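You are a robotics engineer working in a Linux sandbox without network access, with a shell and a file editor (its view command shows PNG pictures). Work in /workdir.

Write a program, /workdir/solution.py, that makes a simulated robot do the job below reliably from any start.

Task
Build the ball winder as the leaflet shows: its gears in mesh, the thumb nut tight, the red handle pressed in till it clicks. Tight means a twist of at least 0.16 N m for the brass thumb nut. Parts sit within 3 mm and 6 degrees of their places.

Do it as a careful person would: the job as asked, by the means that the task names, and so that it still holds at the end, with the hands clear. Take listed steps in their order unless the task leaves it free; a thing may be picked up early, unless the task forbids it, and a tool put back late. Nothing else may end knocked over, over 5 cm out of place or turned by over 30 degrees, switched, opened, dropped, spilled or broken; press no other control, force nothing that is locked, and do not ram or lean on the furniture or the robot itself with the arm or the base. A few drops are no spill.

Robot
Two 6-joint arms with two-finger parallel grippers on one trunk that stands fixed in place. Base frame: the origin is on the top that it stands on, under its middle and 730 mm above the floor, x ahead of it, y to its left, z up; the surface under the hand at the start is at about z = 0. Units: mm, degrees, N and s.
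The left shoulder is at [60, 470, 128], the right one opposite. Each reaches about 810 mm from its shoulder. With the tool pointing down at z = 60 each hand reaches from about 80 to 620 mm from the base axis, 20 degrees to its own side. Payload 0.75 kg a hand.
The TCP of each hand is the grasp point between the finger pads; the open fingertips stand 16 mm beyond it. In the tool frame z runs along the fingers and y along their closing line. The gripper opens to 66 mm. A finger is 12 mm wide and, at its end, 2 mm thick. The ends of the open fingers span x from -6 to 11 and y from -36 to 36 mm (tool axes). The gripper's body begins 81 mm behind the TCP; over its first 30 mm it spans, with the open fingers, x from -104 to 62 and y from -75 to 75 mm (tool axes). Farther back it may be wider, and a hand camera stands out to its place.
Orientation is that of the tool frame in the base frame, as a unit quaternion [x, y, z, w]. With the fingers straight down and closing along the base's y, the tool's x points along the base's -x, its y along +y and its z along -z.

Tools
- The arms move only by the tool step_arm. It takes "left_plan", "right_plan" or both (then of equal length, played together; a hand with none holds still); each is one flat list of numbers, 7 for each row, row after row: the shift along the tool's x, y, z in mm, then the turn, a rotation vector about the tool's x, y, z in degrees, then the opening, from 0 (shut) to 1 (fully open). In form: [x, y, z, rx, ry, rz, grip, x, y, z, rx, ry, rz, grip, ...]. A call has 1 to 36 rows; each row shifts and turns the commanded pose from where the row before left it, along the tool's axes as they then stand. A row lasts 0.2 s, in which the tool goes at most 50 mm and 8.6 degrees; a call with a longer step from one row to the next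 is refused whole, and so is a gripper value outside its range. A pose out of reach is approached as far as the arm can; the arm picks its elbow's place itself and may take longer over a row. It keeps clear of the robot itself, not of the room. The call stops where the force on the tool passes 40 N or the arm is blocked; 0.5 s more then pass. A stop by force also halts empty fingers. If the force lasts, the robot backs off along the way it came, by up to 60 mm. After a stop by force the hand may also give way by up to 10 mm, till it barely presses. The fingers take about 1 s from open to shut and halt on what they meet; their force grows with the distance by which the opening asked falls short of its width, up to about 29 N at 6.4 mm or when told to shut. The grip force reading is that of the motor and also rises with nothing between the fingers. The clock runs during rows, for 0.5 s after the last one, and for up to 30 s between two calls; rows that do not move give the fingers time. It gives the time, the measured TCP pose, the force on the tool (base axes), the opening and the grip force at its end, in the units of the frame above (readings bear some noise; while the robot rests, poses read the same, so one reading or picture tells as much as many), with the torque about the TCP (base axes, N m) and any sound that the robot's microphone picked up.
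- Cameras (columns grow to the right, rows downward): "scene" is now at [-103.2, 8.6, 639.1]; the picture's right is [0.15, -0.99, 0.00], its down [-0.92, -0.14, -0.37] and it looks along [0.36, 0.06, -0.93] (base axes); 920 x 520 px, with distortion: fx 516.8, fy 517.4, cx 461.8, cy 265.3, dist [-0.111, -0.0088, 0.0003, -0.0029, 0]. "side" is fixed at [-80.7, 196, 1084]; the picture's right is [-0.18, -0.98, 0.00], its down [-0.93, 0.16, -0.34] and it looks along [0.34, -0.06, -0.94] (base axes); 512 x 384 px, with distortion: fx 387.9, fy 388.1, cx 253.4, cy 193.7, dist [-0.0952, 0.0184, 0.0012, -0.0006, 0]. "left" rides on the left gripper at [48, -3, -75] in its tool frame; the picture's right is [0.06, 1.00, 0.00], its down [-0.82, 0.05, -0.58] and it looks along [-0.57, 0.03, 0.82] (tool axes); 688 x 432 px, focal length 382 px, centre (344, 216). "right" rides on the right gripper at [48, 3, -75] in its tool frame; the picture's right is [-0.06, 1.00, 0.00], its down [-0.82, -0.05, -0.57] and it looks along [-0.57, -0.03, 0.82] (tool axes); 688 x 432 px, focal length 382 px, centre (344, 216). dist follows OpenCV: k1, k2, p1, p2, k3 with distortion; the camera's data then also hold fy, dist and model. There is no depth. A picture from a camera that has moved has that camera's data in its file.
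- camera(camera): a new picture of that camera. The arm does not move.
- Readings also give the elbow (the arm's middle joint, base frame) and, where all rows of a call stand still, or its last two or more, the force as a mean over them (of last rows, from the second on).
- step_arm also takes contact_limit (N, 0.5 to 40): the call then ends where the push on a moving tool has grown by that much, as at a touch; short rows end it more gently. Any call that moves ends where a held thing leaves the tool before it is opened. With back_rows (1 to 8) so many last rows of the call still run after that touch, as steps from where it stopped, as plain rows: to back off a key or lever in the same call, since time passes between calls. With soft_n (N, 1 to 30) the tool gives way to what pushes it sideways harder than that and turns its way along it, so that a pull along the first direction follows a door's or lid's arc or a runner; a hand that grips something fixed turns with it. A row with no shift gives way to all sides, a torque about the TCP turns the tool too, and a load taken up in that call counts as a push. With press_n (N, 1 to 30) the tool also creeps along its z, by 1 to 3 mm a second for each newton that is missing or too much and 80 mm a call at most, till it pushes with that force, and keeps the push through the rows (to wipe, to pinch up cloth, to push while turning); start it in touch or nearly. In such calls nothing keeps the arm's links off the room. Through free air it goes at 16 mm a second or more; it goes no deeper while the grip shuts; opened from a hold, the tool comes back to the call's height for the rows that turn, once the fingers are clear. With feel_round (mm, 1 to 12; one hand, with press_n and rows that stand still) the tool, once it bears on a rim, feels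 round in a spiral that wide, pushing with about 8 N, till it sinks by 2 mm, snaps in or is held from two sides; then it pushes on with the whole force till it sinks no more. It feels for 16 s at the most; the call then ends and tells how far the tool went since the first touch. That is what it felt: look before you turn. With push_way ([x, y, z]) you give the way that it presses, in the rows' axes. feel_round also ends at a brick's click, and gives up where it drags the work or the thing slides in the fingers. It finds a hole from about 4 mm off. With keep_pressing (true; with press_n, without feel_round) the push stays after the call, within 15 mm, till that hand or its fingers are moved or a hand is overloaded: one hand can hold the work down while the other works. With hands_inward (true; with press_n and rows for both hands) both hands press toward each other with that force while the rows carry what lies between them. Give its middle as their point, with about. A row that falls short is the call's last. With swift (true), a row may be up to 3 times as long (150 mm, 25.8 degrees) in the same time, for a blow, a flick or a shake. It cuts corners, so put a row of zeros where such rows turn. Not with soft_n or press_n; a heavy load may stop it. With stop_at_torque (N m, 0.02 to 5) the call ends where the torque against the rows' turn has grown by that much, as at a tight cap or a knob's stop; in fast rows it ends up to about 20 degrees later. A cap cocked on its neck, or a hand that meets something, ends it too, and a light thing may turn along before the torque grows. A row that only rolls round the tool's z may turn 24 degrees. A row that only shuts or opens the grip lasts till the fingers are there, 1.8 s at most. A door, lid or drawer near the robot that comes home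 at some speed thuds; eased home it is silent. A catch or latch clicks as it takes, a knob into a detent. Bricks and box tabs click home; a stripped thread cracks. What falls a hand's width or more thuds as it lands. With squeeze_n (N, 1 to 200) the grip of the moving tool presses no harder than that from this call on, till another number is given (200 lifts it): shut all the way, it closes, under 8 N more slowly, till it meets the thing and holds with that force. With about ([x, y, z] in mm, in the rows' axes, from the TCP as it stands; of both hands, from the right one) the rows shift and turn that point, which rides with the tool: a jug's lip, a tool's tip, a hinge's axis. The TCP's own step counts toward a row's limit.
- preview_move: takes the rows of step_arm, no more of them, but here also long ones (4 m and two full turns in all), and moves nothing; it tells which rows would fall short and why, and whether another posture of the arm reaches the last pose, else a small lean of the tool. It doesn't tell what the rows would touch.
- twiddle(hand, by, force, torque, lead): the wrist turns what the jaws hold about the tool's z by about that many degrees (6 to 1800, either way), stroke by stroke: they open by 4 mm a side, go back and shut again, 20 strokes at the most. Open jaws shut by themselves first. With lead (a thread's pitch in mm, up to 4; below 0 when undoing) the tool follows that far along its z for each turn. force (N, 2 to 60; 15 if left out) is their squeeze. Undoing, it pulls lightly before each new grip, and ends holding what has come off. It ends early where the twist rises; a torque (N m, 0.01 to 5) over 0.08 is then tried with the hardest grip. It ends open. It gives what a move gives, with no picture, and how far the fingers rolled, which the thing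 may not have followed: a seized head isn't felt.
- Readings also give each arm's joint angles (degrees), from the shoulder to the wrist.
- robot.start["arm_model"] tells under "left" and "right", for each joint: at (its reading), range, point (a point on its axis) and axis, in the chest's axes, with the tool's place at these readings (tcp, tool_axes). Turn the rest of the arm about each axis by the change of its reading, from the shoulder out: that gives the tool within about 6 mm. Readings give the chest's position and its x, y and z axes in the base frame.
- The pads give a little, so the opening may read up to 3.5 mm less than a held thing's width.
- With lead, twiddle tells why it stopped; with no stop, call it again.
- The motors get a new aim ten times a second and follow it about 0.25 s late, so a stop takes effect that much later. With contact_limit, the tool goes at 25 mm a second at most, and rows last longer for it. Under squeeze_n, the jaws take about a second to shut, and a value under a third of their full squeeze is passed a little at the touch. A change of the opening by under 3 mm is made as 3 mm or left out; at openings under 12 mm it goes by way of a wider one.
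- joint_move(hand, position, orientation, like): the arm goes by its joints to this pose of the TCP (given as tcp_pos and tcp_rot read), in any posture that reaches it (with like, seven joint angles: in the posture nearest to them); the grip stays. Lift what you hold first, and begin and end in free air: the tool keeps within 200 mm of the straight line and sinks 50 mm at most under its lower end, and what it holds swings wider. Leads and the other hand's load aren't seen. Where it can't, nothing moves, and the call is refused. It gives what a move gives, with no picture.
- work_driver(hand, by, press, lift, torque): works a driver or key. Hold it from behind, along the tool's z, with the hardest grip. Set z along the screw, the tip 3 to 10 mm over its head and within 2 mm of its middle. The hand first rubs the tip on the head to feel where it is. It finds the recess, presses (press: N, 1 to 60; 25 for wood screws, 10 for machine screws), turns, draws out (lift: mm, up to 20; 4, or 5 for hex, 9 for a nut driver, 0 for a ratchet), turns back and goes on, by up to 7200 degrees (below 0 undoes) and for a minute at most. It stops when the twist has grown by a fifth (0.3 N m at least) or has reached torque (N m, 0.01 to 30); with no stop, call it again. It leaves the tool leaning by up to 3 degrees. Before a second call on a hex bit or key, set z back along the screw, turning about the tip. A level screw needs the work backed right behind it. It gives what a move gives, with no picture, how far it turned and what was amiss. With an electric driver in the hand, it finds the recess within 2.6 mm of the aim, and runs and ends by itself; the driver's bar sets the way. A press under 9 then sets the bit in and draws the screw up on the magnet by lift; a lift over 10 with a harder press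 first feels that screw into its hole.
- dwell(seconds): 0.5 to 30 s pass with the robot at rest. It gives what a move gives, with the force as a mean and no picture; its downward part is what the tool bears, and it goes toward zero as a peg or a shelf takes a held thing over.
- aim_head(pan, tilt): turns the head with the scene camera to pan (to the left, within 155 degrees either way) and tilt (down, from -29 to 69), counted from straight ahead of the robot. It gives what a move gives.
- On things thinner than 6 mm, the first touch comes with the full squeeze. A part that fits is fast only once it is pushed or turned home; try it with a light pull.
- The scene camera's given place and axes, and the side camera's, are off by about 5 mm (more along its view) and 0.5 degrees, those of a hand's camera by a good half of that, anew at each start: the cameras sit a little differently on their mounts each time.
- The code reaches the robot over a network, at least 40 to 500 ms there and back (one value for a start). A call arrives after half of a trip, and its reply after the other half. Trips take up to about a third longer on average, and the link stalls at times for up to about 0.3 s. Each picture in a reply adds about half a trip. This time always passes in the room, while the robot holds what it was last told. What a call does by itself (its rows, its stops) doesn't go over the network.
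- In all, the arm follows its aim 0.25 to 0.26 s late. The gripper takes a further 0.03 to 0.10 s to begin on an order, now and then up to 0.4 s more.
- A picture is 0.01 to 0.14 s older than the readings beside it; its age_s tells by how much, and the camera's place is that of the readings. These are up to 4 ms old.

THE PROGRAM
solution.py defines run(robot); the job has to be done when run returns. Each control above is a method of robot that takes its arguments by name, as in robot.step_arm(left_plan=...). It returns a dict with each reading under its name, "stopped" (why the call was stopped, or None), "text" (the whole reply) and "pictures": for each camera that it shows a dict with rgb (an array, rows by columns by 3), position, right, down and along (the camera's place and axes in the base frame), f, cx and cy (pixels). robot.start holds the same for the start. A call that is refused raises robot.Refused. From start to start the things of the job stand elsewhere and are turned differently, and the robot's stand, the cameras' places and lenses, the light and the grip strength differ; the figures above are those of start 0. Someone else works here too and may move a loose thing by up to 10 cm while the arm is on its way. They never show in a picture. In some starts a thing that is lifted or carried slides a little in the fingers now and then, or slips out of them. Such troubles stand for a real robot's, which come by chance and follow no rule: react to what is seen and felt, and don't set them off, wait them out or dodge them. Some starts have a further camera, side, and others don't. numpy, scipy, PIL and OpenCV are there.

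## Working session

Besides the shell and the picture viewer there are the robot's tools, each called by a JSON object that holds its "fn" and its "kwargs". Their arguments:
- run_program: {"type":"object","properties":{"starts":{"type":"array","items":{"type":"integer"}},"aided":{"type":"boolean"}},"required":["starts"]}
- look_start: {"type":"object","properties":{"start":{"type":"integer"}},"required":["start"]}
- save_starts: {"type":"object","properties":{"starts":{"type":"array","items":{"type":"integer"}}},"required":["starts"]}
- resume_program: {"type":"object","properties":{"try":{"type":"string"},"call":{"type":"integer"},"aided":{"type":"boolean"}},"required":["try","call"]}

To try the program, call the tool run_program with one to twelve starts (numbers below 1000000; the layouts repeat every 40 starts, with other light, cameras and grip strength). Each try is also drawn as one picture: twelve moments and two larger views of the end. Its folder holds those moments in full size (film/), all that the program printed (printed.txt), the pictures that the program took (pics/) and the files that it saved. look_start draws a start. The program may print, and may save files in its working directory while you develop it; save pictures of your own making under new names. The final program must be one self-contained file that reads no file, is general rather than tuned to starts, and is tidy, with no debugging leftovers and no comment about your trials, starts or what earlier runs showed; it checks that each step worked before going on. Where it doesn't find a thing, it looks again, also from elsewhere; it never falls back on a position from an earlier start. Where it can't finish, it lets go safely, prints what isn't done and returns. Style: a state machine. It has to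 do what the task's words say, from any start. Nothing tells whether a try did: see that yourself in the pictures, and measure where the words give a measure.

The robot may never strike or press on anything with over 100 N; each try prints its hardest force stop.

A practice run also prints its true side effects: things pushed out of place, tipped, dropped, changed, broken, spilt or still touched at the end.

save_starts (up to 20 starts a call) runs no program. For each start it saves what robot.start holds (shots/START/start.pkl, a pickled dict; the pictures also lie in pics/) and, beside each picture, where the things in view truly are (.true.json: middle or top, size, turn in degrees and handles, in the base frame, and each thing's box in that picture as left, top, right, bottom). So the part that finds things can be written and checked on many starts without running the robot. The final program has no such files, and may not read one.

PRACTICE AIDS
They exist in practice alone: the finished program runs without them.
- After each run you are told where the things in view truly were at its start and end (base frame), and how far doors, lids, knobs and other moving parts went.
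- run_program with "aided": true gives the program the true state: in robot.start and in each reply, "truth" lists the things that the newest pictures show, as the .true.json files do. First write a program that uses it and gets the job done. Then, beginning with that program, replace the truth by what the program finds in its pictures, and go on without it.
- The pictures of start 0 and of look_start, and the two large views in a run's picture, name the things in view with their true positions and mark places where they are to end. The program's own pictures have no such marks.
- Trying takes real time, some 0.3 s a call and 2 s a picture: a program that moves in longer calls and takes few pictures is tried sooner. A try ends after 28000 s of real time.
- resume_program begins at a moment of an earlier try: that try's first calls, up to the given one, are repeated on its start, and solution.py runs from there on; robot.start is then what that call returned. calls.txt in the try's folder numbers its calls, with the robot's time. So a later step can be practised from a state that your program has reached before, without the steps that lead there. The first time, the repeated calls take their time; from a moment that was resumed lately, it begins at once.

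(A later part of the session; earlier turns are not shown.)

```bash
cd /workdir; cat src/i_job.py
```

```text
# ---------------------------------------------------------------- the job

HEAD_VIEWS = ((0, 67), (14, 62), (-14, 62))
MOST_SETBACKS, MOST_GRASPS = 9, 12
# The turns at which a gear is tried, which together span more than one of its teeth.
MESH_TURNS = {GEAR: (0, 0), SPINDLE: np.arange(-20, 25, 4), WHEEL: (0, 1.5, -1.5, 3, -3, 4.5, -4.5, 6)}


class Job:
    """The state machine: each state is a method that does one step and returns the next state."""

    def __init__(self, robot):
        self.bench = Bench(robot)
        self.todo = list(PARTS)
        self.setbacks = self.grasps = 0
        self.calibrated = []
        self.grasp = self.seat = self.nut_height = None

    @property
    def part(self):
        return self.todo[0]

    @property
    def hand(self):
        return self.grasp.hand

    @property
    def height(self):
        """How far the held part's foot is above its seat."""
        return (self.hand.pose @ self.hand.held)[2, 3] - self.seat[2, 3]

    @property
    def clicked(self):
        return "snap" in self.bench.heard or "click" in self.bench.heard

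    def run(self, state=None):
        state = state or self.find_winder
        while state:
            try:
                state = state()
            except Setback as setback:
                print(f"Setback: {setback}.")
                self.setbacks += 1
                state = self.recover if self.setbacks <= MOST_SETBACKS and self.bench.placed else self.give_up

    # -- finding out where things are

    def find_winder(self):
        bench = self.bench
        for hand in bench.hands:
            x, _, z = hand.read[:3, 3]
            hand.glide(shifted(hand.read, (min(240 - x, 0), 0, max(250 - z, 0))), bench.parking(hand))
        for pan, tilt in HEAD_VIEWS:
            bench.call("aim_head", pan=pan, tilt=tilt)
            kit = find_kit(Shot(bench.picture("scene")))
            if kit is not None:
                bench.kit, bench.placed = kit, True
                return self.survey
        raise Setback("the winder's base does not show")

    def survey(self):
        """Looks from the head for all the parts that are still to be fitted."""
        bench = self.bench
        for hand in bench.hands:
            bench.park(hand)
        for part in self.todo:
            bench.poses.pop(part, None)
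        for pan, tilt in HEAD_VIEWS:
            shot = bench.overview(pan, tilt)
            grey = None if shot is None else mat_grey(shot, FIXTURES + bench.standing())
            if grey is not None:
                for part in self.todo:
                    if part not in bench.poses:
                        self.locate(part, shot, grey)
            if self.part in bench.poses:
                return self.search if self.setbacks else self.choose
        return self.search

    def locate(self, part, shot, grey, near=None, least=0.4):
        """Notes where a part is if the picture shows it this well, and tells whether it does."""
        bench = self.bench
        mounts = [GUIDE_STAND] * (part is GUIDE) + mounts_of(bench, part) * (part is self.part and self.grasps > 0)
        seen = find_part(part, shot, grey, FIXTURES + bench.standing(but=part), near, mounts)
        if seen.quality > least:
            bench.poses[part] = seen.pose
        return seen.quality > least

    def search(self):
        """Looks for the next part with the hands' cameras: where it seemed to be, then all over the board."""
        bench, part = self.bench, self.part
        near = carry(bench.poses[part], part.middle) if part in bench.poses else None
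        views = [] if near is None else list(views_of(bench, near))[:3]
        views = views[self.setbacks % 2:] + views[:self.setbacks % 2]
        for y in (230, 80, -80, -230):
            views += [next(views_of(bench, np.array([x, y, 0.0])), None) for x in (-30, 70, 170)]
        for hand, view in filter(None, views):
            bench.park(bench.other(hand))
            self.calibrate(hand)
            hand.opening = FULL_OPENING
            bench.travel(hand, view)
            shot = hand.look()
            if self.locate(part, shot, hand.grey, near, 0.45):
                return self.choose
        raise Setback(f"the {part.name} is nowhere to be seen")

    def choose(self):
        """Picks the hand and the grasp for the next part."""
        self.grasps += 1
        if self.grasps > MOST_GRASPS:
            return self.give_up
        bench, part = self.bench, self.part
        self.grasp = plan_grasp(bench, part)
        bench.park(bench.other(self.hand))
        self.calibrate(self.hand)
        return self.approach

    def calibrate(self, hand):
        """Teaches a hand, from three views of the base, where it and its camera truly are."""
        if hand in self.calibrated:
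            return
        level, mounts = 165 if SPINDLE in self.todo else 190, []
        hand.opening = FULL_OPENING
        for x, y, yaw in ((0, 75, -80), (0, 30, -10), (20, 10, -140)):
            self.bench.travel(hand, hand_pose((x, hand.sense * y, level), hand.sense * yaw))
            if not mounts or mounts[-1].quality < 0.5:
                mounts.append(hand.find_mount())
                hand.mount = max(mounts, key=lambda sighting: sighting.quality).pose
            hand.look()
        self.calibrated.append(hand)

    def inspect(self, hand, part):
        """Looks at the small gear or the wheel from near by, to know how its teeth and its hole stand."""
        bench, solids = self.bench, self.bench.standing(but=part) + POSTS
        if part is GEAR:
            views = [hand_pose((0, WHEEL_Y + 10, 125), 90), hand_pose((0, WHEEL_Y + 35, 125), 90, 15)]
        else:
            views = [hand_pose((0, WHEEL_Y, 150) - 32 * heading(yaw), yaw) for yaw in (-90 * hand.sense, 0, -150 * hand.sense)]
        for view in views:
            if hand.joints_for(view) is None:
                continue
            bench.travel(hand, view)
            shot = hand.look()
            seen = match_near(part, mounts_of(bench, part)[:3], shot, solids, 2, (0.7, 0.7, 0.5, 0.5, 0.5, 8))
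            if part is WHEEL and seen.quality > 0.35:
                seen = find_crank_hole(seen.pose, shot, solids)
            if seen.quality > 0.25:
                bench.poses[part] = seen.pose
                return True
        return False

    # -- taking a part

    def approach(self):
        """Comes down over the part in two steps, looking at it at each."""
        bench, hand, part = self.bench, self.hand, self.part
        for distance in (80 if part is GUIDE else 55, 22):
            hand.opening, before = self.grasp.opening, self.grasp
            if distance > 22:
                bench.travel(hand, backed(before.pose, distance))
            else:
                hand.glide(backed(before.pose, distance))
                hand.settle(backed(before.pose, distance), across=2, along=4, tries=2)
            shot, pose = hand.look(), bench.poses[part]
            solids = FIXTURES + bench.standing(but=part)
            seen = match_again(part, pose, [], shot, solids, 6, doubt_at_rest(part, pose))
            bench.poses[part] = seen.pose
            if seen.quality < 0.55 and not self.locate(part, shot, hand.grey, pose[:3, 3]) and seen.quality < 0.4:
                raise Setback(f"the {part.name} is not where it was")
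            self.grasp = plan_grasp(bench, part, before)
            change = twist_of(inverse(before.pose) @ self.grasp.pose)
            if self.hand is not hand or np.linalg.norm(change[:3]) > distance / 2 or np.linalg.norm(change[3:]) > distance:
                hand.back_off(max(55 - distance, 10))
                return self.choose
        return self.take

    def take(self):
        bench, hand, part = self.bench, self.hand, self.part
        hand.opening = self.grasp.opening
        hand.glide(backed(self.grasp.pose, 22))
        if hand.glide(self.grasp.pose, step=8):
            raise Setback(f"the fingers met something at the {part.name}")
        hand.settle(self.grasp.pose, across=1.2, along=1.6)
        pose = bench.poses[part]
        self.close(self.grasp, pose)
        del bench.poses[part]
        if is_mounted(bench, part, pose):
            self.seat = frame(seat_of(bench, part), bearing(pose[:3, 0]) * UP)
            return self.fitting
        hand.glide(shifted(hand.pose, 30 * UP), step=12)
        self.check_load(hand)
        return self.route

    def close(self, grasp, pose):
        hand = grasp.hand
        hand.open(0)
        if not -5 < hand.width - grasp.hold.width < 3:
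            raise Setback(f"the fingers missed the {self.part.name}")
        hand.load, hand.held = self.part, inverse(hand.pose) @ pose
        hand.held[1, 3] -= carry(hand.held, grasp.hold.z * UP)[1]

    def check_load(self, hand):
        """Measures how the part lies in the fingers, in which it may have slid or turned."""
        part = hand.load
        if not hand.holds:
            raise Setback(f"the {part.name} slipped out")
        shot, pinch = hand.look(), carry(hand.held, self.grasp.hold.z * UP)
        turned = [hand.pose @ frame(pinch, (0, angle, 0)) @ shifted(hand.held, -pinch) for angle in (-25, -12, 12, 25)]
        seen = match_again(part, hand.pose @ hand.held, turned, shot, FIXTURES + self.bench.standing(), 6,
                           (2, 0.7, 2, 1.5, 4, 4), hand.pose[:3, :3])
        if seen.quality < (0.2 if part is GUIDE else 0.3):
            raise Setback(f"the {part.name} does not show in the fingers")
        hand.held = inverse(hand.pose) @ seen.pose
        return shot

    def route(self):
        """Decides whether the held part goes to its seat, to the other hand or back on the mat."""
        bench, hand, part = self.bench, self.hand, self.part
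        if self.grasp.hold is not TOP_HOLDS[part]:
            passes = takeovers(part, hand.held)[0][0] < 30 and seat_costs(bench, part)[bench.other(hand)] < RELAY
            return self.hand_over if passes else self.set_down
        self.seat, cost = plan_seat(bench, hand, part, hand.held)
        return self.align if cost < RELAY else self.set_down

    def hand_over(self):
        bench, giver, part = self.bench, self.hand, self.part
        self.calibrate(bench.other(giver))
        bench.park(bench.other(giver))
        offer, grasp = plan_meeting(bench, giver)
        taker, seen_as = grasp.hand, inverse(offer @ giver.held) @ grasp.pose
        bench.travel(giver, offer)
        self.check_load(giver)
        pose, taker.opening = giver.pose @ giver.held, grasp.opening
        bench.travel(taker, backed(pose @ seen_as, 70))
        for distance in (45, 22):
            taker.glide(backed(pose @ seen_as, distance))
            taker.settle(backed(pose @ seen_as, distance), across=2, along=4, tries=2)
            pose, quality = match_near(part, [pose], taker.look(), bench.beside(taker), 12, (4, 4, 4, 3, 3, 3))
            if quality < 0.35 or not giver.holds:
                raise Setback(f"the {taker.side} hand does not see the {part.name}")
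        taker.glide(pose @ seen_as, step=8)
        taker.settle(pose @ seen_as, across=1.0, along=2)
        self.close(grasp, pose)
        self.grasp, giver.load = grasp, None
        giver.open(giver.width + CLEAR_OPENING + 6)
        giver.back_off(60)
        giver.glide(shifted(giver.pose, (0, 70 * giver.sense, 0)))
        bench.park(giver)
        self.check_load(taker)
        return self.route

    def set_down(self):
        bench, hand = self.bench, self.hand
        tool = plan_rest(bench, hand)
        bench.travel(hand, shifted(tool, 25 * UP))
        hand.glide(shifted(tool, -UP), step=8)
        hand.settle(shifted(tool, -UP), across=3, along=2, tries=2)
        self.let_go()
        return self.survey

    def let_go(self):
        hand, part = self.hand, self.part
        self.bench.poses[part], hand.load = hand.pose @ hand.held, None
        hand.open(hand.width + CLEAR_OPENING)
        hand.back_off(75 if part is GUIDE else 45)

    # -- fitting a part

    @property
    def fitting(self):
        return {NUT: self.screw, HANDLE: self.press, GUIDE: self.press}.get(self.part, self.lower)

    def tool_at(self, height, turn=0.0):
        return self.seat @ frame(height * UP, turn * UP) @ inverse(self.hand.held)

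    def align(self):
        """Brings the part's foot just over its post or hole."""
        bench, hand, rise = self.bench, self.hand, SEATS[self.part].rise
        if self.part is WHEEL:
            self.seat = meshed(self.seat, bench.poses[GEAR])
        bench.travel(hand, self.tool_at(rise + 18))
        self.follow_hole(self.check_load(hand))
        hand.glide(self.tool_at(rise + 6), step=8)
        self.follow_hole(self.check_load(hand))
        hand.settle(self.tool_at(rise + 4), hand.held[:3, 3], across=0.7, along=3)
        return self.enter

    def follow_hole(self, shot):
        """Keeps the handle's seat on the wheel's hole, which turns with the wheel."""
        if self.part is not HANDLE:
            return
        bench, solids = self.bench, self.bench.standing(but=WHEEL) + self.bench.loads()
        pose = bench.poses[WHEEL]
        guesses = [pose @ frame(turn=angle * UP) for angle in (0, -4, 4)]
        seen = match_near(WHEEL, guesses, shot, solids, 2, (1, 1, 0.5, 0.5, 0.5, 4))
        if seen.quality > 0.4:
            bench.poses[WHEEL] = find_crank_hole(seen.pose, shot, solids).pose
            self.seat[:3, 3] = seat_of(bench, HANDLE)

    def enter(self):
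        """Starts the part on its post or in its hole, feeling for it where it bears on the rim."""
        hand, rise = self.hand, SEATS[self.part].rise
        self.bench.heard = ""
        hand.glide(self.tool_at(rise - 6), step=3)
        for _ in range(0 if self.part is NUT else 3):
            if self.height > rise - 3:
                hand.glide(self.tool_at(self.height - 3), step=1.5)
        self.check_load(hand)
        if self.height > rise - 2.5:
            hand.push(6, feel_round=min(4 + 3 * self.setbacks, 10))
            self.check_load(hand)
        if self.height > rise - 2.5 or not is_mounted(self.bench, self.part, hand.pose @ hand.held):
            raise Setback(f"the {self.part.name} does not go in")
        return self.fitting

    def lower(self):
        """Lets a gear down its post; where its teeth land on its neighbour's, it is lifted and turned a little."""
        hand = self.hand
        hand.glide(self.tool_at(min(self.height, WHEEL_FACE + 2), MESH_TURNS[self.part][0]), step=6)
        for turn in MESH_TURNS[self.part]:
            hand.glide(self.tool_at(self.height - 6.5, turn), step=4)
            for wiggle in (2.5, -2.5):
                if self.height > WHEEL_FACE - 1.7:
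                    hand.glide(self.tool_at(self.height, turn + wiggle))
            if self.height < WHEEL_FACE - 1.7:
                break
            hand.glide(self.tool_at(self.height + 5, turn), step=4)
            hand.glide(self.tool_at(WHEEL_FACE + 2, turn))
        else:
            raise Setback(f"the {self.part.name} does not mesh")
        for _ in range(2):
            if self.height > 1:
                hand.glide(self.tool_at(-1.5, turn), step=6)
        self.check_load(hand)
        if self.height > 4:
            raise Setback(f"the {self.part.name} does not go down its post")
        return self.release

    def screw(self):
        """Runs the nut down, stroke by stroke, until it bears."""
        hand, self.nut_height = self.hand, self.height
        if tilt_of(hand.pose) > 4 or np.linalg.norm(hand.held[:2, 3]) > 2.5:
            self.regrip()
        for stroke in range(24):
            angle = room_to_roll(self.bench, hand, 1)
            stopped = hand.roll(angle, 8 if self.nut_height < 3.5 else 20, stop_at_torque=0.12)
            bears = stopped or hand.value("torque")[2] > 0.17
            self.regrip(None if bears or stroke % 3 == 0 else angle)
            if bears and self.nut_height < 3.5:
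                return self.tighten
        raise Setback("the thumb nut does not run down")

    def regrip(self, turned=None):
        """Lets the nut go, turns the hand back and takes it again: as much lower as it was turned, or where it shows."""
        bench, hand = self.bench, self.hand
        hand.load = None
        hand.open(self.grasp.hold.width + 12)
        hand.roll(room_to_roll(bench, hand, -1), 22)
        if turned is None:
            pose = shifted(self.seat, self.nut_height * UP)
            seen = match_again(NUT, pose, [], hand.look(), FIXTURES + bench.standing(), 4, (0.5, 0.5, 3, 1, 1, 1))
            if seen.quality < 0.25:
                raise Setback("the thumb nut does not show on its post")
            self.nut_height = seen.pose[2, 3] - self.seat[2, 3]
        else:
            self.nut_height = max(self.nut_height - NUT_PITCH * turned / 360, 0)
        pose = frame(self.seat[:3, 3] + self.nut_height * UP)
        tool = grasp_pose(pose, self.grasp.hold, bearing(-hand.pose[:3, 0]), 0)
        hand.settle(shifted(tool, -0.5 * UP), across=1.3, along=2, tries=4)
        self.close(self.grasp, pose)

    def tighten(self):
        """Twists the nut in small steps until the wrist feels enough, its own friction allowed for."""
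        hand, best = self.hand, 0.0
        for _ in range(4):
            for _ in range(12):
                hand.roll(5, 2.6)
                best = max(best, hand.value("torque")[2])
                if best > TIGHT_TWIST + 0.17:
                    return self.release
            self.regrip()
        if best < TIGHT_TWIST + 0.09:
            raise Setback("the thumb nut does not come tight")
        return self.release

    def press(self):
        """Pushes the guide home, or the handle until it clicks."""
        hand, part = self.hand, self.part
        hand.glide(self.tool_at(0), step=4)
        for force in (10, 16, 22, 28, 30):
            if self.clicked or (part is GUIDE and force > 10 and self.height < 1):
                break
            hand.push(force, 8, push_way=(-hand.pose[2, :3]).tolist())
        hand.push(1, 6)
        if part is HANDLE and not self.clicked and self.setbacks < 3:
            self.let_go()
            raise Setback("the handle did not click")
        return self.release

    def release(self):
        self.let_go()
        return self.verify

    def verify(self):
        """Looks whether the part stayed in its seat, and notes what the next part needs."""
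        bench, hand, part = self.bench, self.hand, self.part
        solids, pose = FIXTURES + POSTS + bench.standing(but=part), bench.poses[part]
        seen = match_again(part, pose, [shifted(pose, 12 * UP)], hand.look(), solids, 4, (1, 1, 4, 2, 2, 4))
        proud = part is not NUT and seen.pose[2, 3] > self.seat[2, 3] + 6
        if seen.quality < 0.25 or proud or not is_mounted(bench, part, seen.pose):
            raise Setback(f"the {part.name} is not in its seat")
        bench.poses[part] = frame(self.seat[:3, 3], bearing(seen.pose[:3, 0]) * UP)
        del self.todo[0]
        self.setbacks = self.grasps = 0
        if part in (SPINDLE, NUT):
            self.inspect(hand, GEAR if part is SPINDLE else WHEEL)
        return self.survey if self.todo else self.finish

    # -- setbacks and ends

    def recover(self):
        """Frees the hands; a part that is still held is tried again, or set down to be taken anew."""
        bench = self.bench
        for hand in bench.hands:
            if not hand.holds:
                hand.load = None
                if not bench.parked(hand):
                    hand.open(max(hand.opening, hand.width + NARROW_OPENING))
                    hand.back_off(45)
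        if not any(hand.load for hand in bench.hands):
            return self.survey if self.todo else self.finish
        hand, part = self.hand, self.part
        pose = hand.pose @ hand.held
        if part is NUT and is_mounted(bench, part, pose):
            self.let_go()
            return self.survey
        above = pose[:3, 3] - seat_of(bench, part)
        if np.hypot(above[0], above[1]) < 15:
            hand.glide(shifted(hand.pose, max(SEATS[part].rise + 18 - above[2], 0) * UP), step=8)
        bench.park(bench.other(hand))
        if self.setbacks % 3 == 0 and self.grasp.hold not in (TOP_HOLDS[HANDLE], TOP_HOLDS[GUIDE]):
            return self.set_down
        self.check_load(hand)
        return self.route

    def give_up(self):
        """Puts down what is held, takes the hands away and tells what is left undone."""
        for hand in self.bench.hands:
            with suppress(Setback):
                if hand.holds:
                    self.let_go() if is_mounted(self.bench, self.part, hand.pose @ hand.held) else self.set_down()
            with suppress(Setback):
                hand.open(max(hand.opening, hand.width + NARROW_OPENING))
                self.bench.park(hand)
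        print("Not done:", ", ".join(part.name for part in self.todo) or "taking the hands away")

    def finish(self):
        for hand in self.bench.hands:
            self.bench.park(hand)
        print("The ball winder is built.")


def meshed(wheel, gear):
    """The wheel's pose turned by less than half a tooth so that its teeth fall between the gear's."""
    towards = bearing(gear[:3, 3] - wheel[:3, 3])
    tooth = (bearing(gear[:3, 0]) - towards - 180) * GEAR.teeth / 360
    spin = towards + (0.5 - tooth) * 360 / WHEEL.teeth
    return wheel @ frame(turn=wrap(spin - bearing(wheel[:3, 0]), 360 / WHEEL.teeth) * UP)


def run(robot):
    Job(robot).run()
```

```bash
cd /workdir; cat dev/base.py dev/dbg.py dev/sum.sh dev/tr.sh dev/show.py dev/zoom.py dev/ed.py dev/t_plan.py; cat solution.py; ls; ls dev
```

```text
import numpy as np, cv2, pickle, sys, json, glob, time, os
from scipy.optimize import least_squares
np.set_printoptions(precision=2,suppress=True,linewidth=200)
sys.path.insert(0,'/workdir/dev')
from mont import mont
from crop import crop
for _f in sorted(glob.glob('/workdir/src/*.py')): exec(compile(open(_f).read(),_f,'exec'))
def tcp(r,h):
    T=np.eye(4); T[:3,:3]=Rotation.from_quat(r[h+'_tcp_rot']).as_matrix(); T[:3,3]=r[h+'_tcp_pos']; return T
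def draw(rgb,shot,outl,col=(0,255,0),s=1,rad=14):
    im=rgb
    uv=shot.project(outl[:,:3])
    for u,v in uv:
        if -50<u<2000 and -50<v<2000: cv2.circle(im,(int(((u+.5)*s-.5)*16),int(((v+.5)*s-.5)*16)),rad,col,-1,cv2.LINE_AA,4)
    return im
def big(rgb,s=1,gamma=.75):
    return cv2.resize((255*(rgb/255.)**gamma).astype(np.uint8),None,fx=s,fy=s,interpolation=cv2.INTER_CUBIC)
def start(i): return pickle.load(open(f'/workdir/shots/{i}/start.pkl','rb'))
def truth(i): return {x['name']:x for f in glob.glob(f'/workdir/shots/{i}/pics/*.true.json') for x in json.load(open(f))['things']}
TN={'small gear':'small gear','crank wheel':'crank wheel','thumb nut':'brass thumb nut','spindle':'yarn spindle','handle':'crank handle','yarn guide':'yarn guide'}
# instrumentation for development runs (exec'd after the sources)
import traceback, functools
LOG=[]; PICS=[]; _tf=open('trace.txt','w'); NCALL=[0]; CHECK={}; T0=time.time(); DEPTH=[0]
def say(*a): print(*a,file=_tf,flush=True)
_call=Bench.call; _pic=Bench.picture; _look=Hand.look
def call(self,name,**k):
    r=_call(self,name,**k); NCALL[0]+=1
    LOG.append((name,k,{a:b for a,b in r.items() if a not in('pictures',)},NCALL[0]))
    extra=[l for l in r['text'].split('\n') if not l.startswith(('t:','left_','right_','left joints','right joints','chest','head','truth'))]
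    if extra or r['stopped']: say(f'   [{NCALL[0]} t={r["t"]}]',name,{a:b for a,b in k.items() if 'plan' not in a},' / '.join(extra)[:400])
    return r
def picture(self,cam):
    r=self.robot.camera(camera=cam); NCALL[0]+=1; p=r['pictures'][cam]
    PICS.append(dict(cam=cam,pic=p,r={a:b for a,b in self.reading.items() if a not in('pictures','text')},truth=r.get('truth'),call=NCALL[0],poses={q.name:T for q,T in self.poses.items()},kit=self.kit,board=self.board,fits=[])); return p
def look(self):
    before=self.pose; s=_look(self); PICS[-1].update(pose=s.pose,mount=self.mount,anchored=s.anchored,load=self.load and self.load.name,held=self.held,tool=self.pose,blocked=s.blocked)
    d=twist_of(inverse(before)@self.pose)
    say(f'   [{NCALL[0]}] pic {len(PICS)-1} {self.side[0]} {"" if s.anchored else "LOOSE"} d={np.linalg.norm(d[:3]):.1f}/{np.linalg.norm(d[3:]):.1f} at',self.pose[:3,3].round(1),'w',self.width); return s
_over=Bench.overview
def overview(self,*a,**k):
    s=_over(self,*a,**k)
    if s is not None: PICS[-1].update(pose=s.pose,board=self.board)
    say(f'   [{NCALL[0]}] pic {len(PICS)-1} overview',s is not None,twist_of(inverse(self.board))[[0,1,5]].round(1)); return s
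Bench.call=call; Bench.picture=picture; Hand.look=look; Bench.overview=overview
def note(part,s,tag=''):
    if s.pose is None: say('     ',tag,part.name,'none'); return
    PICS[-1]['fits'].append((part.name,s.pose,s.quality))
    say('     ',tag,part.name,'q%.2f'%s.quality,s.pose[:3,3].round(1),'tilt %.1f'%angle_between(s.pose[:3,2],UP),'yaw %.1f'%bearing(s.pose[:3,0]))
def _noting(name,partof):
    f=globals()[name]
    def g(*a,**k):
        DEPTH[0]+=1
        try: s=f(*a,**k)
        finally: DEPTH[0]-=1
        if not DEPTH[0]: note(partof(a),s,name[:9])
        return s
    globals()[name]=g
_noting('match_near',lambda a:a[0]); _noting('match_again',lambda a:a[0]); _noting('find_part',lambda a:a[0]); _noting('find_crank_hole',lambda a:WHEEL)
_glide=Hand.glide; VERBOSE=[False]
def glide(self,*t,**k):
    s=_glide(self,*t,**k)
    if VERBOSE[0] or STATE[0] in('enter','lower','press','mesh'):
        pt=self.held[:3,3] if self.load else np.zeros(3)
        say(f'   [{NCALL[0]}] glide to',carry(t[-1],pt).round(1),'miss',(carry(self.pose,pt)-carry(t[-1],pt)).round(1),(t[-1][:3,:3]@turn_of(inverse(t[-1])@self.pose)).round(1),'F',self.value('force'))
    return s
Hand.glide=glide
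_roll=Hand.roll
def roll(self,a,*x,**k):
    s=_roll(self,a,*x,**k)
    if a>0 or a>-100: say(f'   [{NCALL[0]}] roll {a:.0f} Tz',self.value('torque')[2],'j6',self.joints[5].round(),'F',self.value('force'))
    return s
Hand.roll=roll
_push=Hand.push
def push(self,*x,**k):
    _push(self,*x,**k); say(f'   [{NCALL[0]}] push',x,k,'tcp',self.pose[:3,3].round(1),'tilt %.1f'%tilt_of(self.pose),'F',self.value('force'),'T',self.value('torque'))
Hand.push=push
_settle=Hand.settle
def settle(self,T,point=(0,0,0),**k):
    n=NCALL[0]; ok=_settle(self,T,point,**k); off=inverse(T)@self.pose
    say(f'   [{NCALL[0]}] settle {NCALL[0]-n}x',ok,(carry(off,point)-point).round(1)); return ok
Hand.settle=settle
STATE=['']
def freeze(job):
    def enc(v):
        if isinstance(v,Part): return ('@part',v.name)
        if isinstance(v,Hand): return ('@hand',v.side)
        if isinstance(v,Hold): return ('@hold',tuple(v))
        if isinstance(v,Grasp): return ('@grasp',[enc(x) for x in v])
        if isinstance(v,list): return [enc(x) for x in v]
        if isinstance(v,dict): return ('@dict',[(enc(a),enc(b)) for a,b in v.items()])
        return v
    b=job.bench
    return pickle.dumps(dict(job=enc({k:v for k,v in vars(job).items() if k!='bench'}),kit=b.kit,board=b.board,poses=enc(b.poses),start=START[0],
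        hands=[(enc({k:v for k,v in vars(h).items() if k not in('bench','chain','drift')}),{k:v for k,v in vars(h.drift).items() if k!='chain'}) for h in b.hands]))
def thaw(job,blob):
    b=job.bench; d=pickle.loads(blob); holds=list(TOP_HOLDS.values())+sum(SIDE_HOLDS.values(),[])
    def dec(v):
        if isinstance(v,tuple) and len(v)==2 and isinstance(v[0],str):
            if v[0]=='@part': return [p for p in PARTS if p.name==v[1]][0]
            if v[0]=='@hand': return getattr(b,v[1])
            if v[0]=='@hold': return min(holds,key=lambda h:np.abs(np.array(h)-v[1]).sum())
            if v[0]=='@grasp': return Grasp(*[dec(x) for x in v[1]])
            if v[0]=='@dict': return {dec(a):dec(c) for a,c in v[1]}
        if isinstance(v,list): return [dec(x) for x in v]
        return v
    vars(job).update(dec(d['job'])); b.kit=d['kit']; b.board=d.get('board',np.eye(4)); b.placed=True; b.poses=dec(d['poses'])
    for h,(a,c) in zip(b.hands,d['hands']): vars(h).update(dec(a)); vars(h.drift).update(c)
START=[None]; STOP=[None]
def _state(name):
    f=getattr(Job,name)
    @functools.wraps(f)
    def g(self):
        if STOP[0] and STOP[0](self,name): raise KeyboardInterrupt
        STATE[0]=name; CHECK[(NCALL[0],name)]=freeze(self)
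        say(f'== {name} [{NCALL[0]}] t={self.bench.reading["t"]} real={time.time()-T0:.0f}',self.todo[0].name if self.todo else '',self.grasp.hand.side if self.grasp else '')
        try: return f(self)
        except Setback as e: say('   SETBACK',e); raise
    setattr(Job,name,g)
import inspect
for _n,_f in list(vars(Job).items()):
    if inspect.isfunction(_f) and not _n.startswith('_') and _n not in('run','let_go','regrip') and _f.__code__.co_argcount==1: _state(_n)
def save():
    for p in PICS: p['pic']=dict(p['pic'],rgb=cv2.imencode('.png',p['pic']['rgb'])[1]); p.pop('blocked',None)
    pickle.dump(dict(log=LOG,pics=PICS,check=CHECK),open('log.pkl','wb'))
def dev_run(robot,resume=None,then=None):
    try:
        if resume:
            run_,call_,name=resume; blob=pickle.load(open(glob.glob(f'/workdir/runs/{run_}*/log.pkl')[0],'rb'))['check'][(call_,name)]
            START[0]=pickle.loads(blob)['start']
            class R:
                start=START[0]; Refused=robot.Refused
                def camera(s,camera): return dict(pictures={camera:START[0]['pictures'][camera]})
            job=Job(R()); job.bench.robot=robot; job.bench.reading=robot.start; thaw(job,blob); NCALL[0]=call_; del PICS[:]
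            if then: then(job)
            else: job.run(getattr(job,name))
        else:
            START[0]=dict(robot.start,pictures={k:dict(v,rgb=v['rgb'][:8,:8]) for k,v in robot.start['pictures'].items()})
            Job(robot).run()
    except KeyboardInterrupt: pass
    except Exception: say(traceback.format_exc()); print(traceback.format_exc()[-600:])
    finally: save()
#!/bin/bash
# sum.sh RUN : one line of states per try
for d in /workdir/runs/$1*; do echo "# $(basename $d) $(grep '^==' $d/trace.txt | tail -1)"; 
awk '/^==/{ if($2=="choose"){printf "\n  %s%s:",$6,$3} else if($2!="route"&&$2!="release"&&$2!="survey"&&$2!="find_winder") printf " %s",substr($2,1,4) substr($3,2,length($3)-2)} /SETBACK/{sub(/ *SETBACK/,""); printf " !!%s!!",$0} /LOOSE/{printf "~"} /heard/{n=split($0,a,"heard: "); printf " <%s>",a[2]} /Traceback/{printf " CRASH"} END{print ""}' $d/trace.txt; done
#!/bin/bash
# tr.sh RUNPREFIX [from-pattern] : compact trace
f=$(ls -d /workdir/runs/$1* | tail -1)/trace.txt
sed -n "/${2:-.}/,\$p" $f | sed 's/match_nea //; s/match_aga //; s/; the commanded pose is now the measured one//; s/  */ /g; s/\[ /[/g' | cut -c1-${3:-200}
exec(open('/workdir/dev/base.py').read())
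run=sorted(glob.glob(f'/workdir/runs/{sys.argv[1]}*'))[-1]
P=pickle.load(open(run+'/log.pkl','rb'))['pics']; BY={p.name:p for p in PARTS}; ims=[]; idx=list(eval(sys.argv[2]))
for i in idx:
    v=P[i]; v['pic']['rgb']=cv2.imdecode(v['pic']['rgb'],1) if v['pic']['rgb'].ndim<3 else v['pic']['rgb']; S=Shot(v['pic']); im=big(v['pic']['rgb'])
    if 'pose' in v:
        S.pose=v['pose']; back=inverse(S.pose)
        if v['cam']!='scene': S.blocked=finger_cover(S,v['mount'],v['r'][v['cam']+'_grip_width'])
        sol=[s for n,T,q in v['fits'] for s in placed(T,BY[n].solids)]+[s for n,T in v['poses'].items() for s in placed(T,BY[n].solids)]
        e=moved(back,kit_edges(np.vstack([BASE_OUTLINE,moved(v.get("board",np.eye(4)),BOARD_OUTLINE)]),S.pose[:3,3],sol)); draw(im,S,e[S.sees(e[:,:3])],(255,0,255))
        for n,T,q in v['fits']:
            e=moved(back@T,part_edges(BY[n],S.pose[:3,3],T,FIXTURES)); draw(im,S,e[S.sees(e[:,:3])])
    ims.append(im if v['cam']!='scene' else cv2.resize(im,(688,389),interpolation=cv2.INTER_AREA))
mont(ims,int(sys.argv[3]) if len(sys.argv)>3 else 3,float(sys.argv[4]) if len(sys.argv)>4 else 1.0,labels=[f"{i} {P[i]['cam']}" for i in idx])
exec(open('/workdir/dev/base.py').read())
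BY={p.name:p for p in PARTS}; _L={}
def load(run,i):
    if run not in _L: _L[run]=pickle.load(open(sorted(glob.glob(f'/workdir/runs/{run}*'))[-1]+'/log.pkl','rb'))['pics']
    v=_L[run][i]
    if v['pic']['rgb'].ndim<3: v['pic']['rgb']=cv2.imdecode(v['pic']['rgb'],1)
    S=Shot(v['pic'])
    if 'pose' in v: S.pose=v['pose']
    if 'mount' in v: S.blocked=finger_cover(S,v['mount'],v['r'][v['cam']+'_grip_width']); S.anchored=v['anchored']
    return v,S
def zoom(v,S,items,box,s=3,gamma=.6):
    im=big(v['pic']['rgb'],s,gamma); back=inverse(S.pose)
    for part,T,col in items:
        e=moved(back@T,part_edges(part,S.pose[:3,3],T,FIXTURES)); draw(im,S,e[S.sees(e[:,:3])],col,s,16)
    x0,y0,x1,y1=[int(b*s) for b in box]; return im[y0:y1,x0:x1]
if __name__=='__main__' and len(sys.argv)>1:
    ims=[];labs=[]
    for run,i in eval(sys.argv[1]):
        v,S=load(run,i); items=[(BY[v['load']],v['tool']@v['held'],(0,255,0))] if v.get('load') and len(sys.argv)<5 else []
        ims.append(zoom(v,S,items,eval(sys.argv[2]))); labs.append(f'{run[1:3]}.{run[9:]}:{i}')
    mont(ims,int(sys.argv[3]),1.0,labels=labs)
def sub(p,a,b):
    p='/workdir/'+p; s=open(p).read(); assert s.count(a)==1,(p,a,s.count(a)); open(p,'w').write(s.replace(a,b))
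def between(p,a,b,new):
    p='/workdir/'+p; s=open(p).read(); assert s.count(a)==1,(p,a,s.count(a)); i=s.index(a); j=s.index(b,i+1) if b else len(s); open(p,'w').write(s[:i]+new+s[j:])
exec(open('/workdir/dev/base.py').read())
class R:
    Refused=Exception
    def __init__(s,i): s.start=start(i)
    def camera(s,camera): return dict(pictures={camera:s.start['pictures'][camera]})
for i in eval(sys.argv[1]):
    b=Bench(R(i)); S=Shot(b.picture('scene')); b.kit=find_kit(S); S=b.overview(*b.reading['head pan, tilt']); grey=mat_grey(S,FIXTURES)
    row=f'{i:2d}'; t=time.time()
    for p in PARTS:
        s=find_part(p,S,grey,FIXTURES+b.standing(),None,[GUIDE_STAND]*(p is GUIDE)); b.poses[p]=s.pose; row+=f' {s.quality:.2f}'
    row+=f' g{np.linalg.norm(s.pose[:3,3]-GUIDE_STAND[:3,3]):.0f}'; b.poses[GUIDE]=GUIDE_STAND
    for p in PARTS:
        try: g=plan_grasp(b,p)
        except Setback as e: row+=f' | {e}'; continue
        held=inverse(g.pose)@b.poses[p]; c=crowding([g.pose],g.opening,b.obstacles(but=p))[0]; del b.poses[p]
        row+=f' |{g.hand.side[0]} t{tilt_of(g.pose):.0f} c{c:.0f}'+(' narrow' if g.opening-g.hold.width<15 else '')
        g.hand.load,g.hand.held,hand=p,held,g.hand
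        if g.hold is not TOP_HOLDS[p]:
            row+=f' z{g.hold.z}'
            if seat_costs(b,p)[b.other(hand)]>=40 or takeovers(p,held)[0][0]>=30: row+=' RELAY'; plan_rest(b,hand); hand=None
            else: tool,g2=plan_meeting(b,hand); row+=f' meet{tilt_of(tool):.0f}/{tilt_of(g2.pose):.0f}'; held=inverse(g2.pose)@tool@held; hand=g2.hand
        if hand:
            seat,cost=plan_seat(b,hand,p,held); row+=f' s{cost:.0f}'
            if cost>=40: row+=' RELAY'; plan_rest(b,g.hand)
        g.hand.load=None; b.poses[p]=frame(seat_of(b,p),(0,0,180*(p is WHEEL)))
    print(row,f'{time.time()-t:.0f}s',flush=True)
exec(open('/workdir/dev/base.py').read()); exec(open('/workdir/dev/dbg.py').read())
def run(robot): dev_run(robot)
dev
pics
runs
shots
solution.py
src
start0
view
__pycache__
an_col.py
an_drift.py
an_fr.py
an_hyst.py
an_leaf.py
an_reach.py
an_reach2.py
an_tau.py
an_tau2.py
an_tau3.py
base.py
cal_finger.py
cal_kit.py
cal_lathe.py
cal_prof.py
cal_ring.py
crop.py
dbg.py
ed.py
explib.py
kin.py
kit.pkl
lay.py
mont.py
mounts.pkl
show.py
src_016
sum.sh
t1.py
t2.py
t3.py
t4.py
t5.py
t6.py
t7.py
t_plan.py
t_scene.py
tr.sh
zoom.py
```

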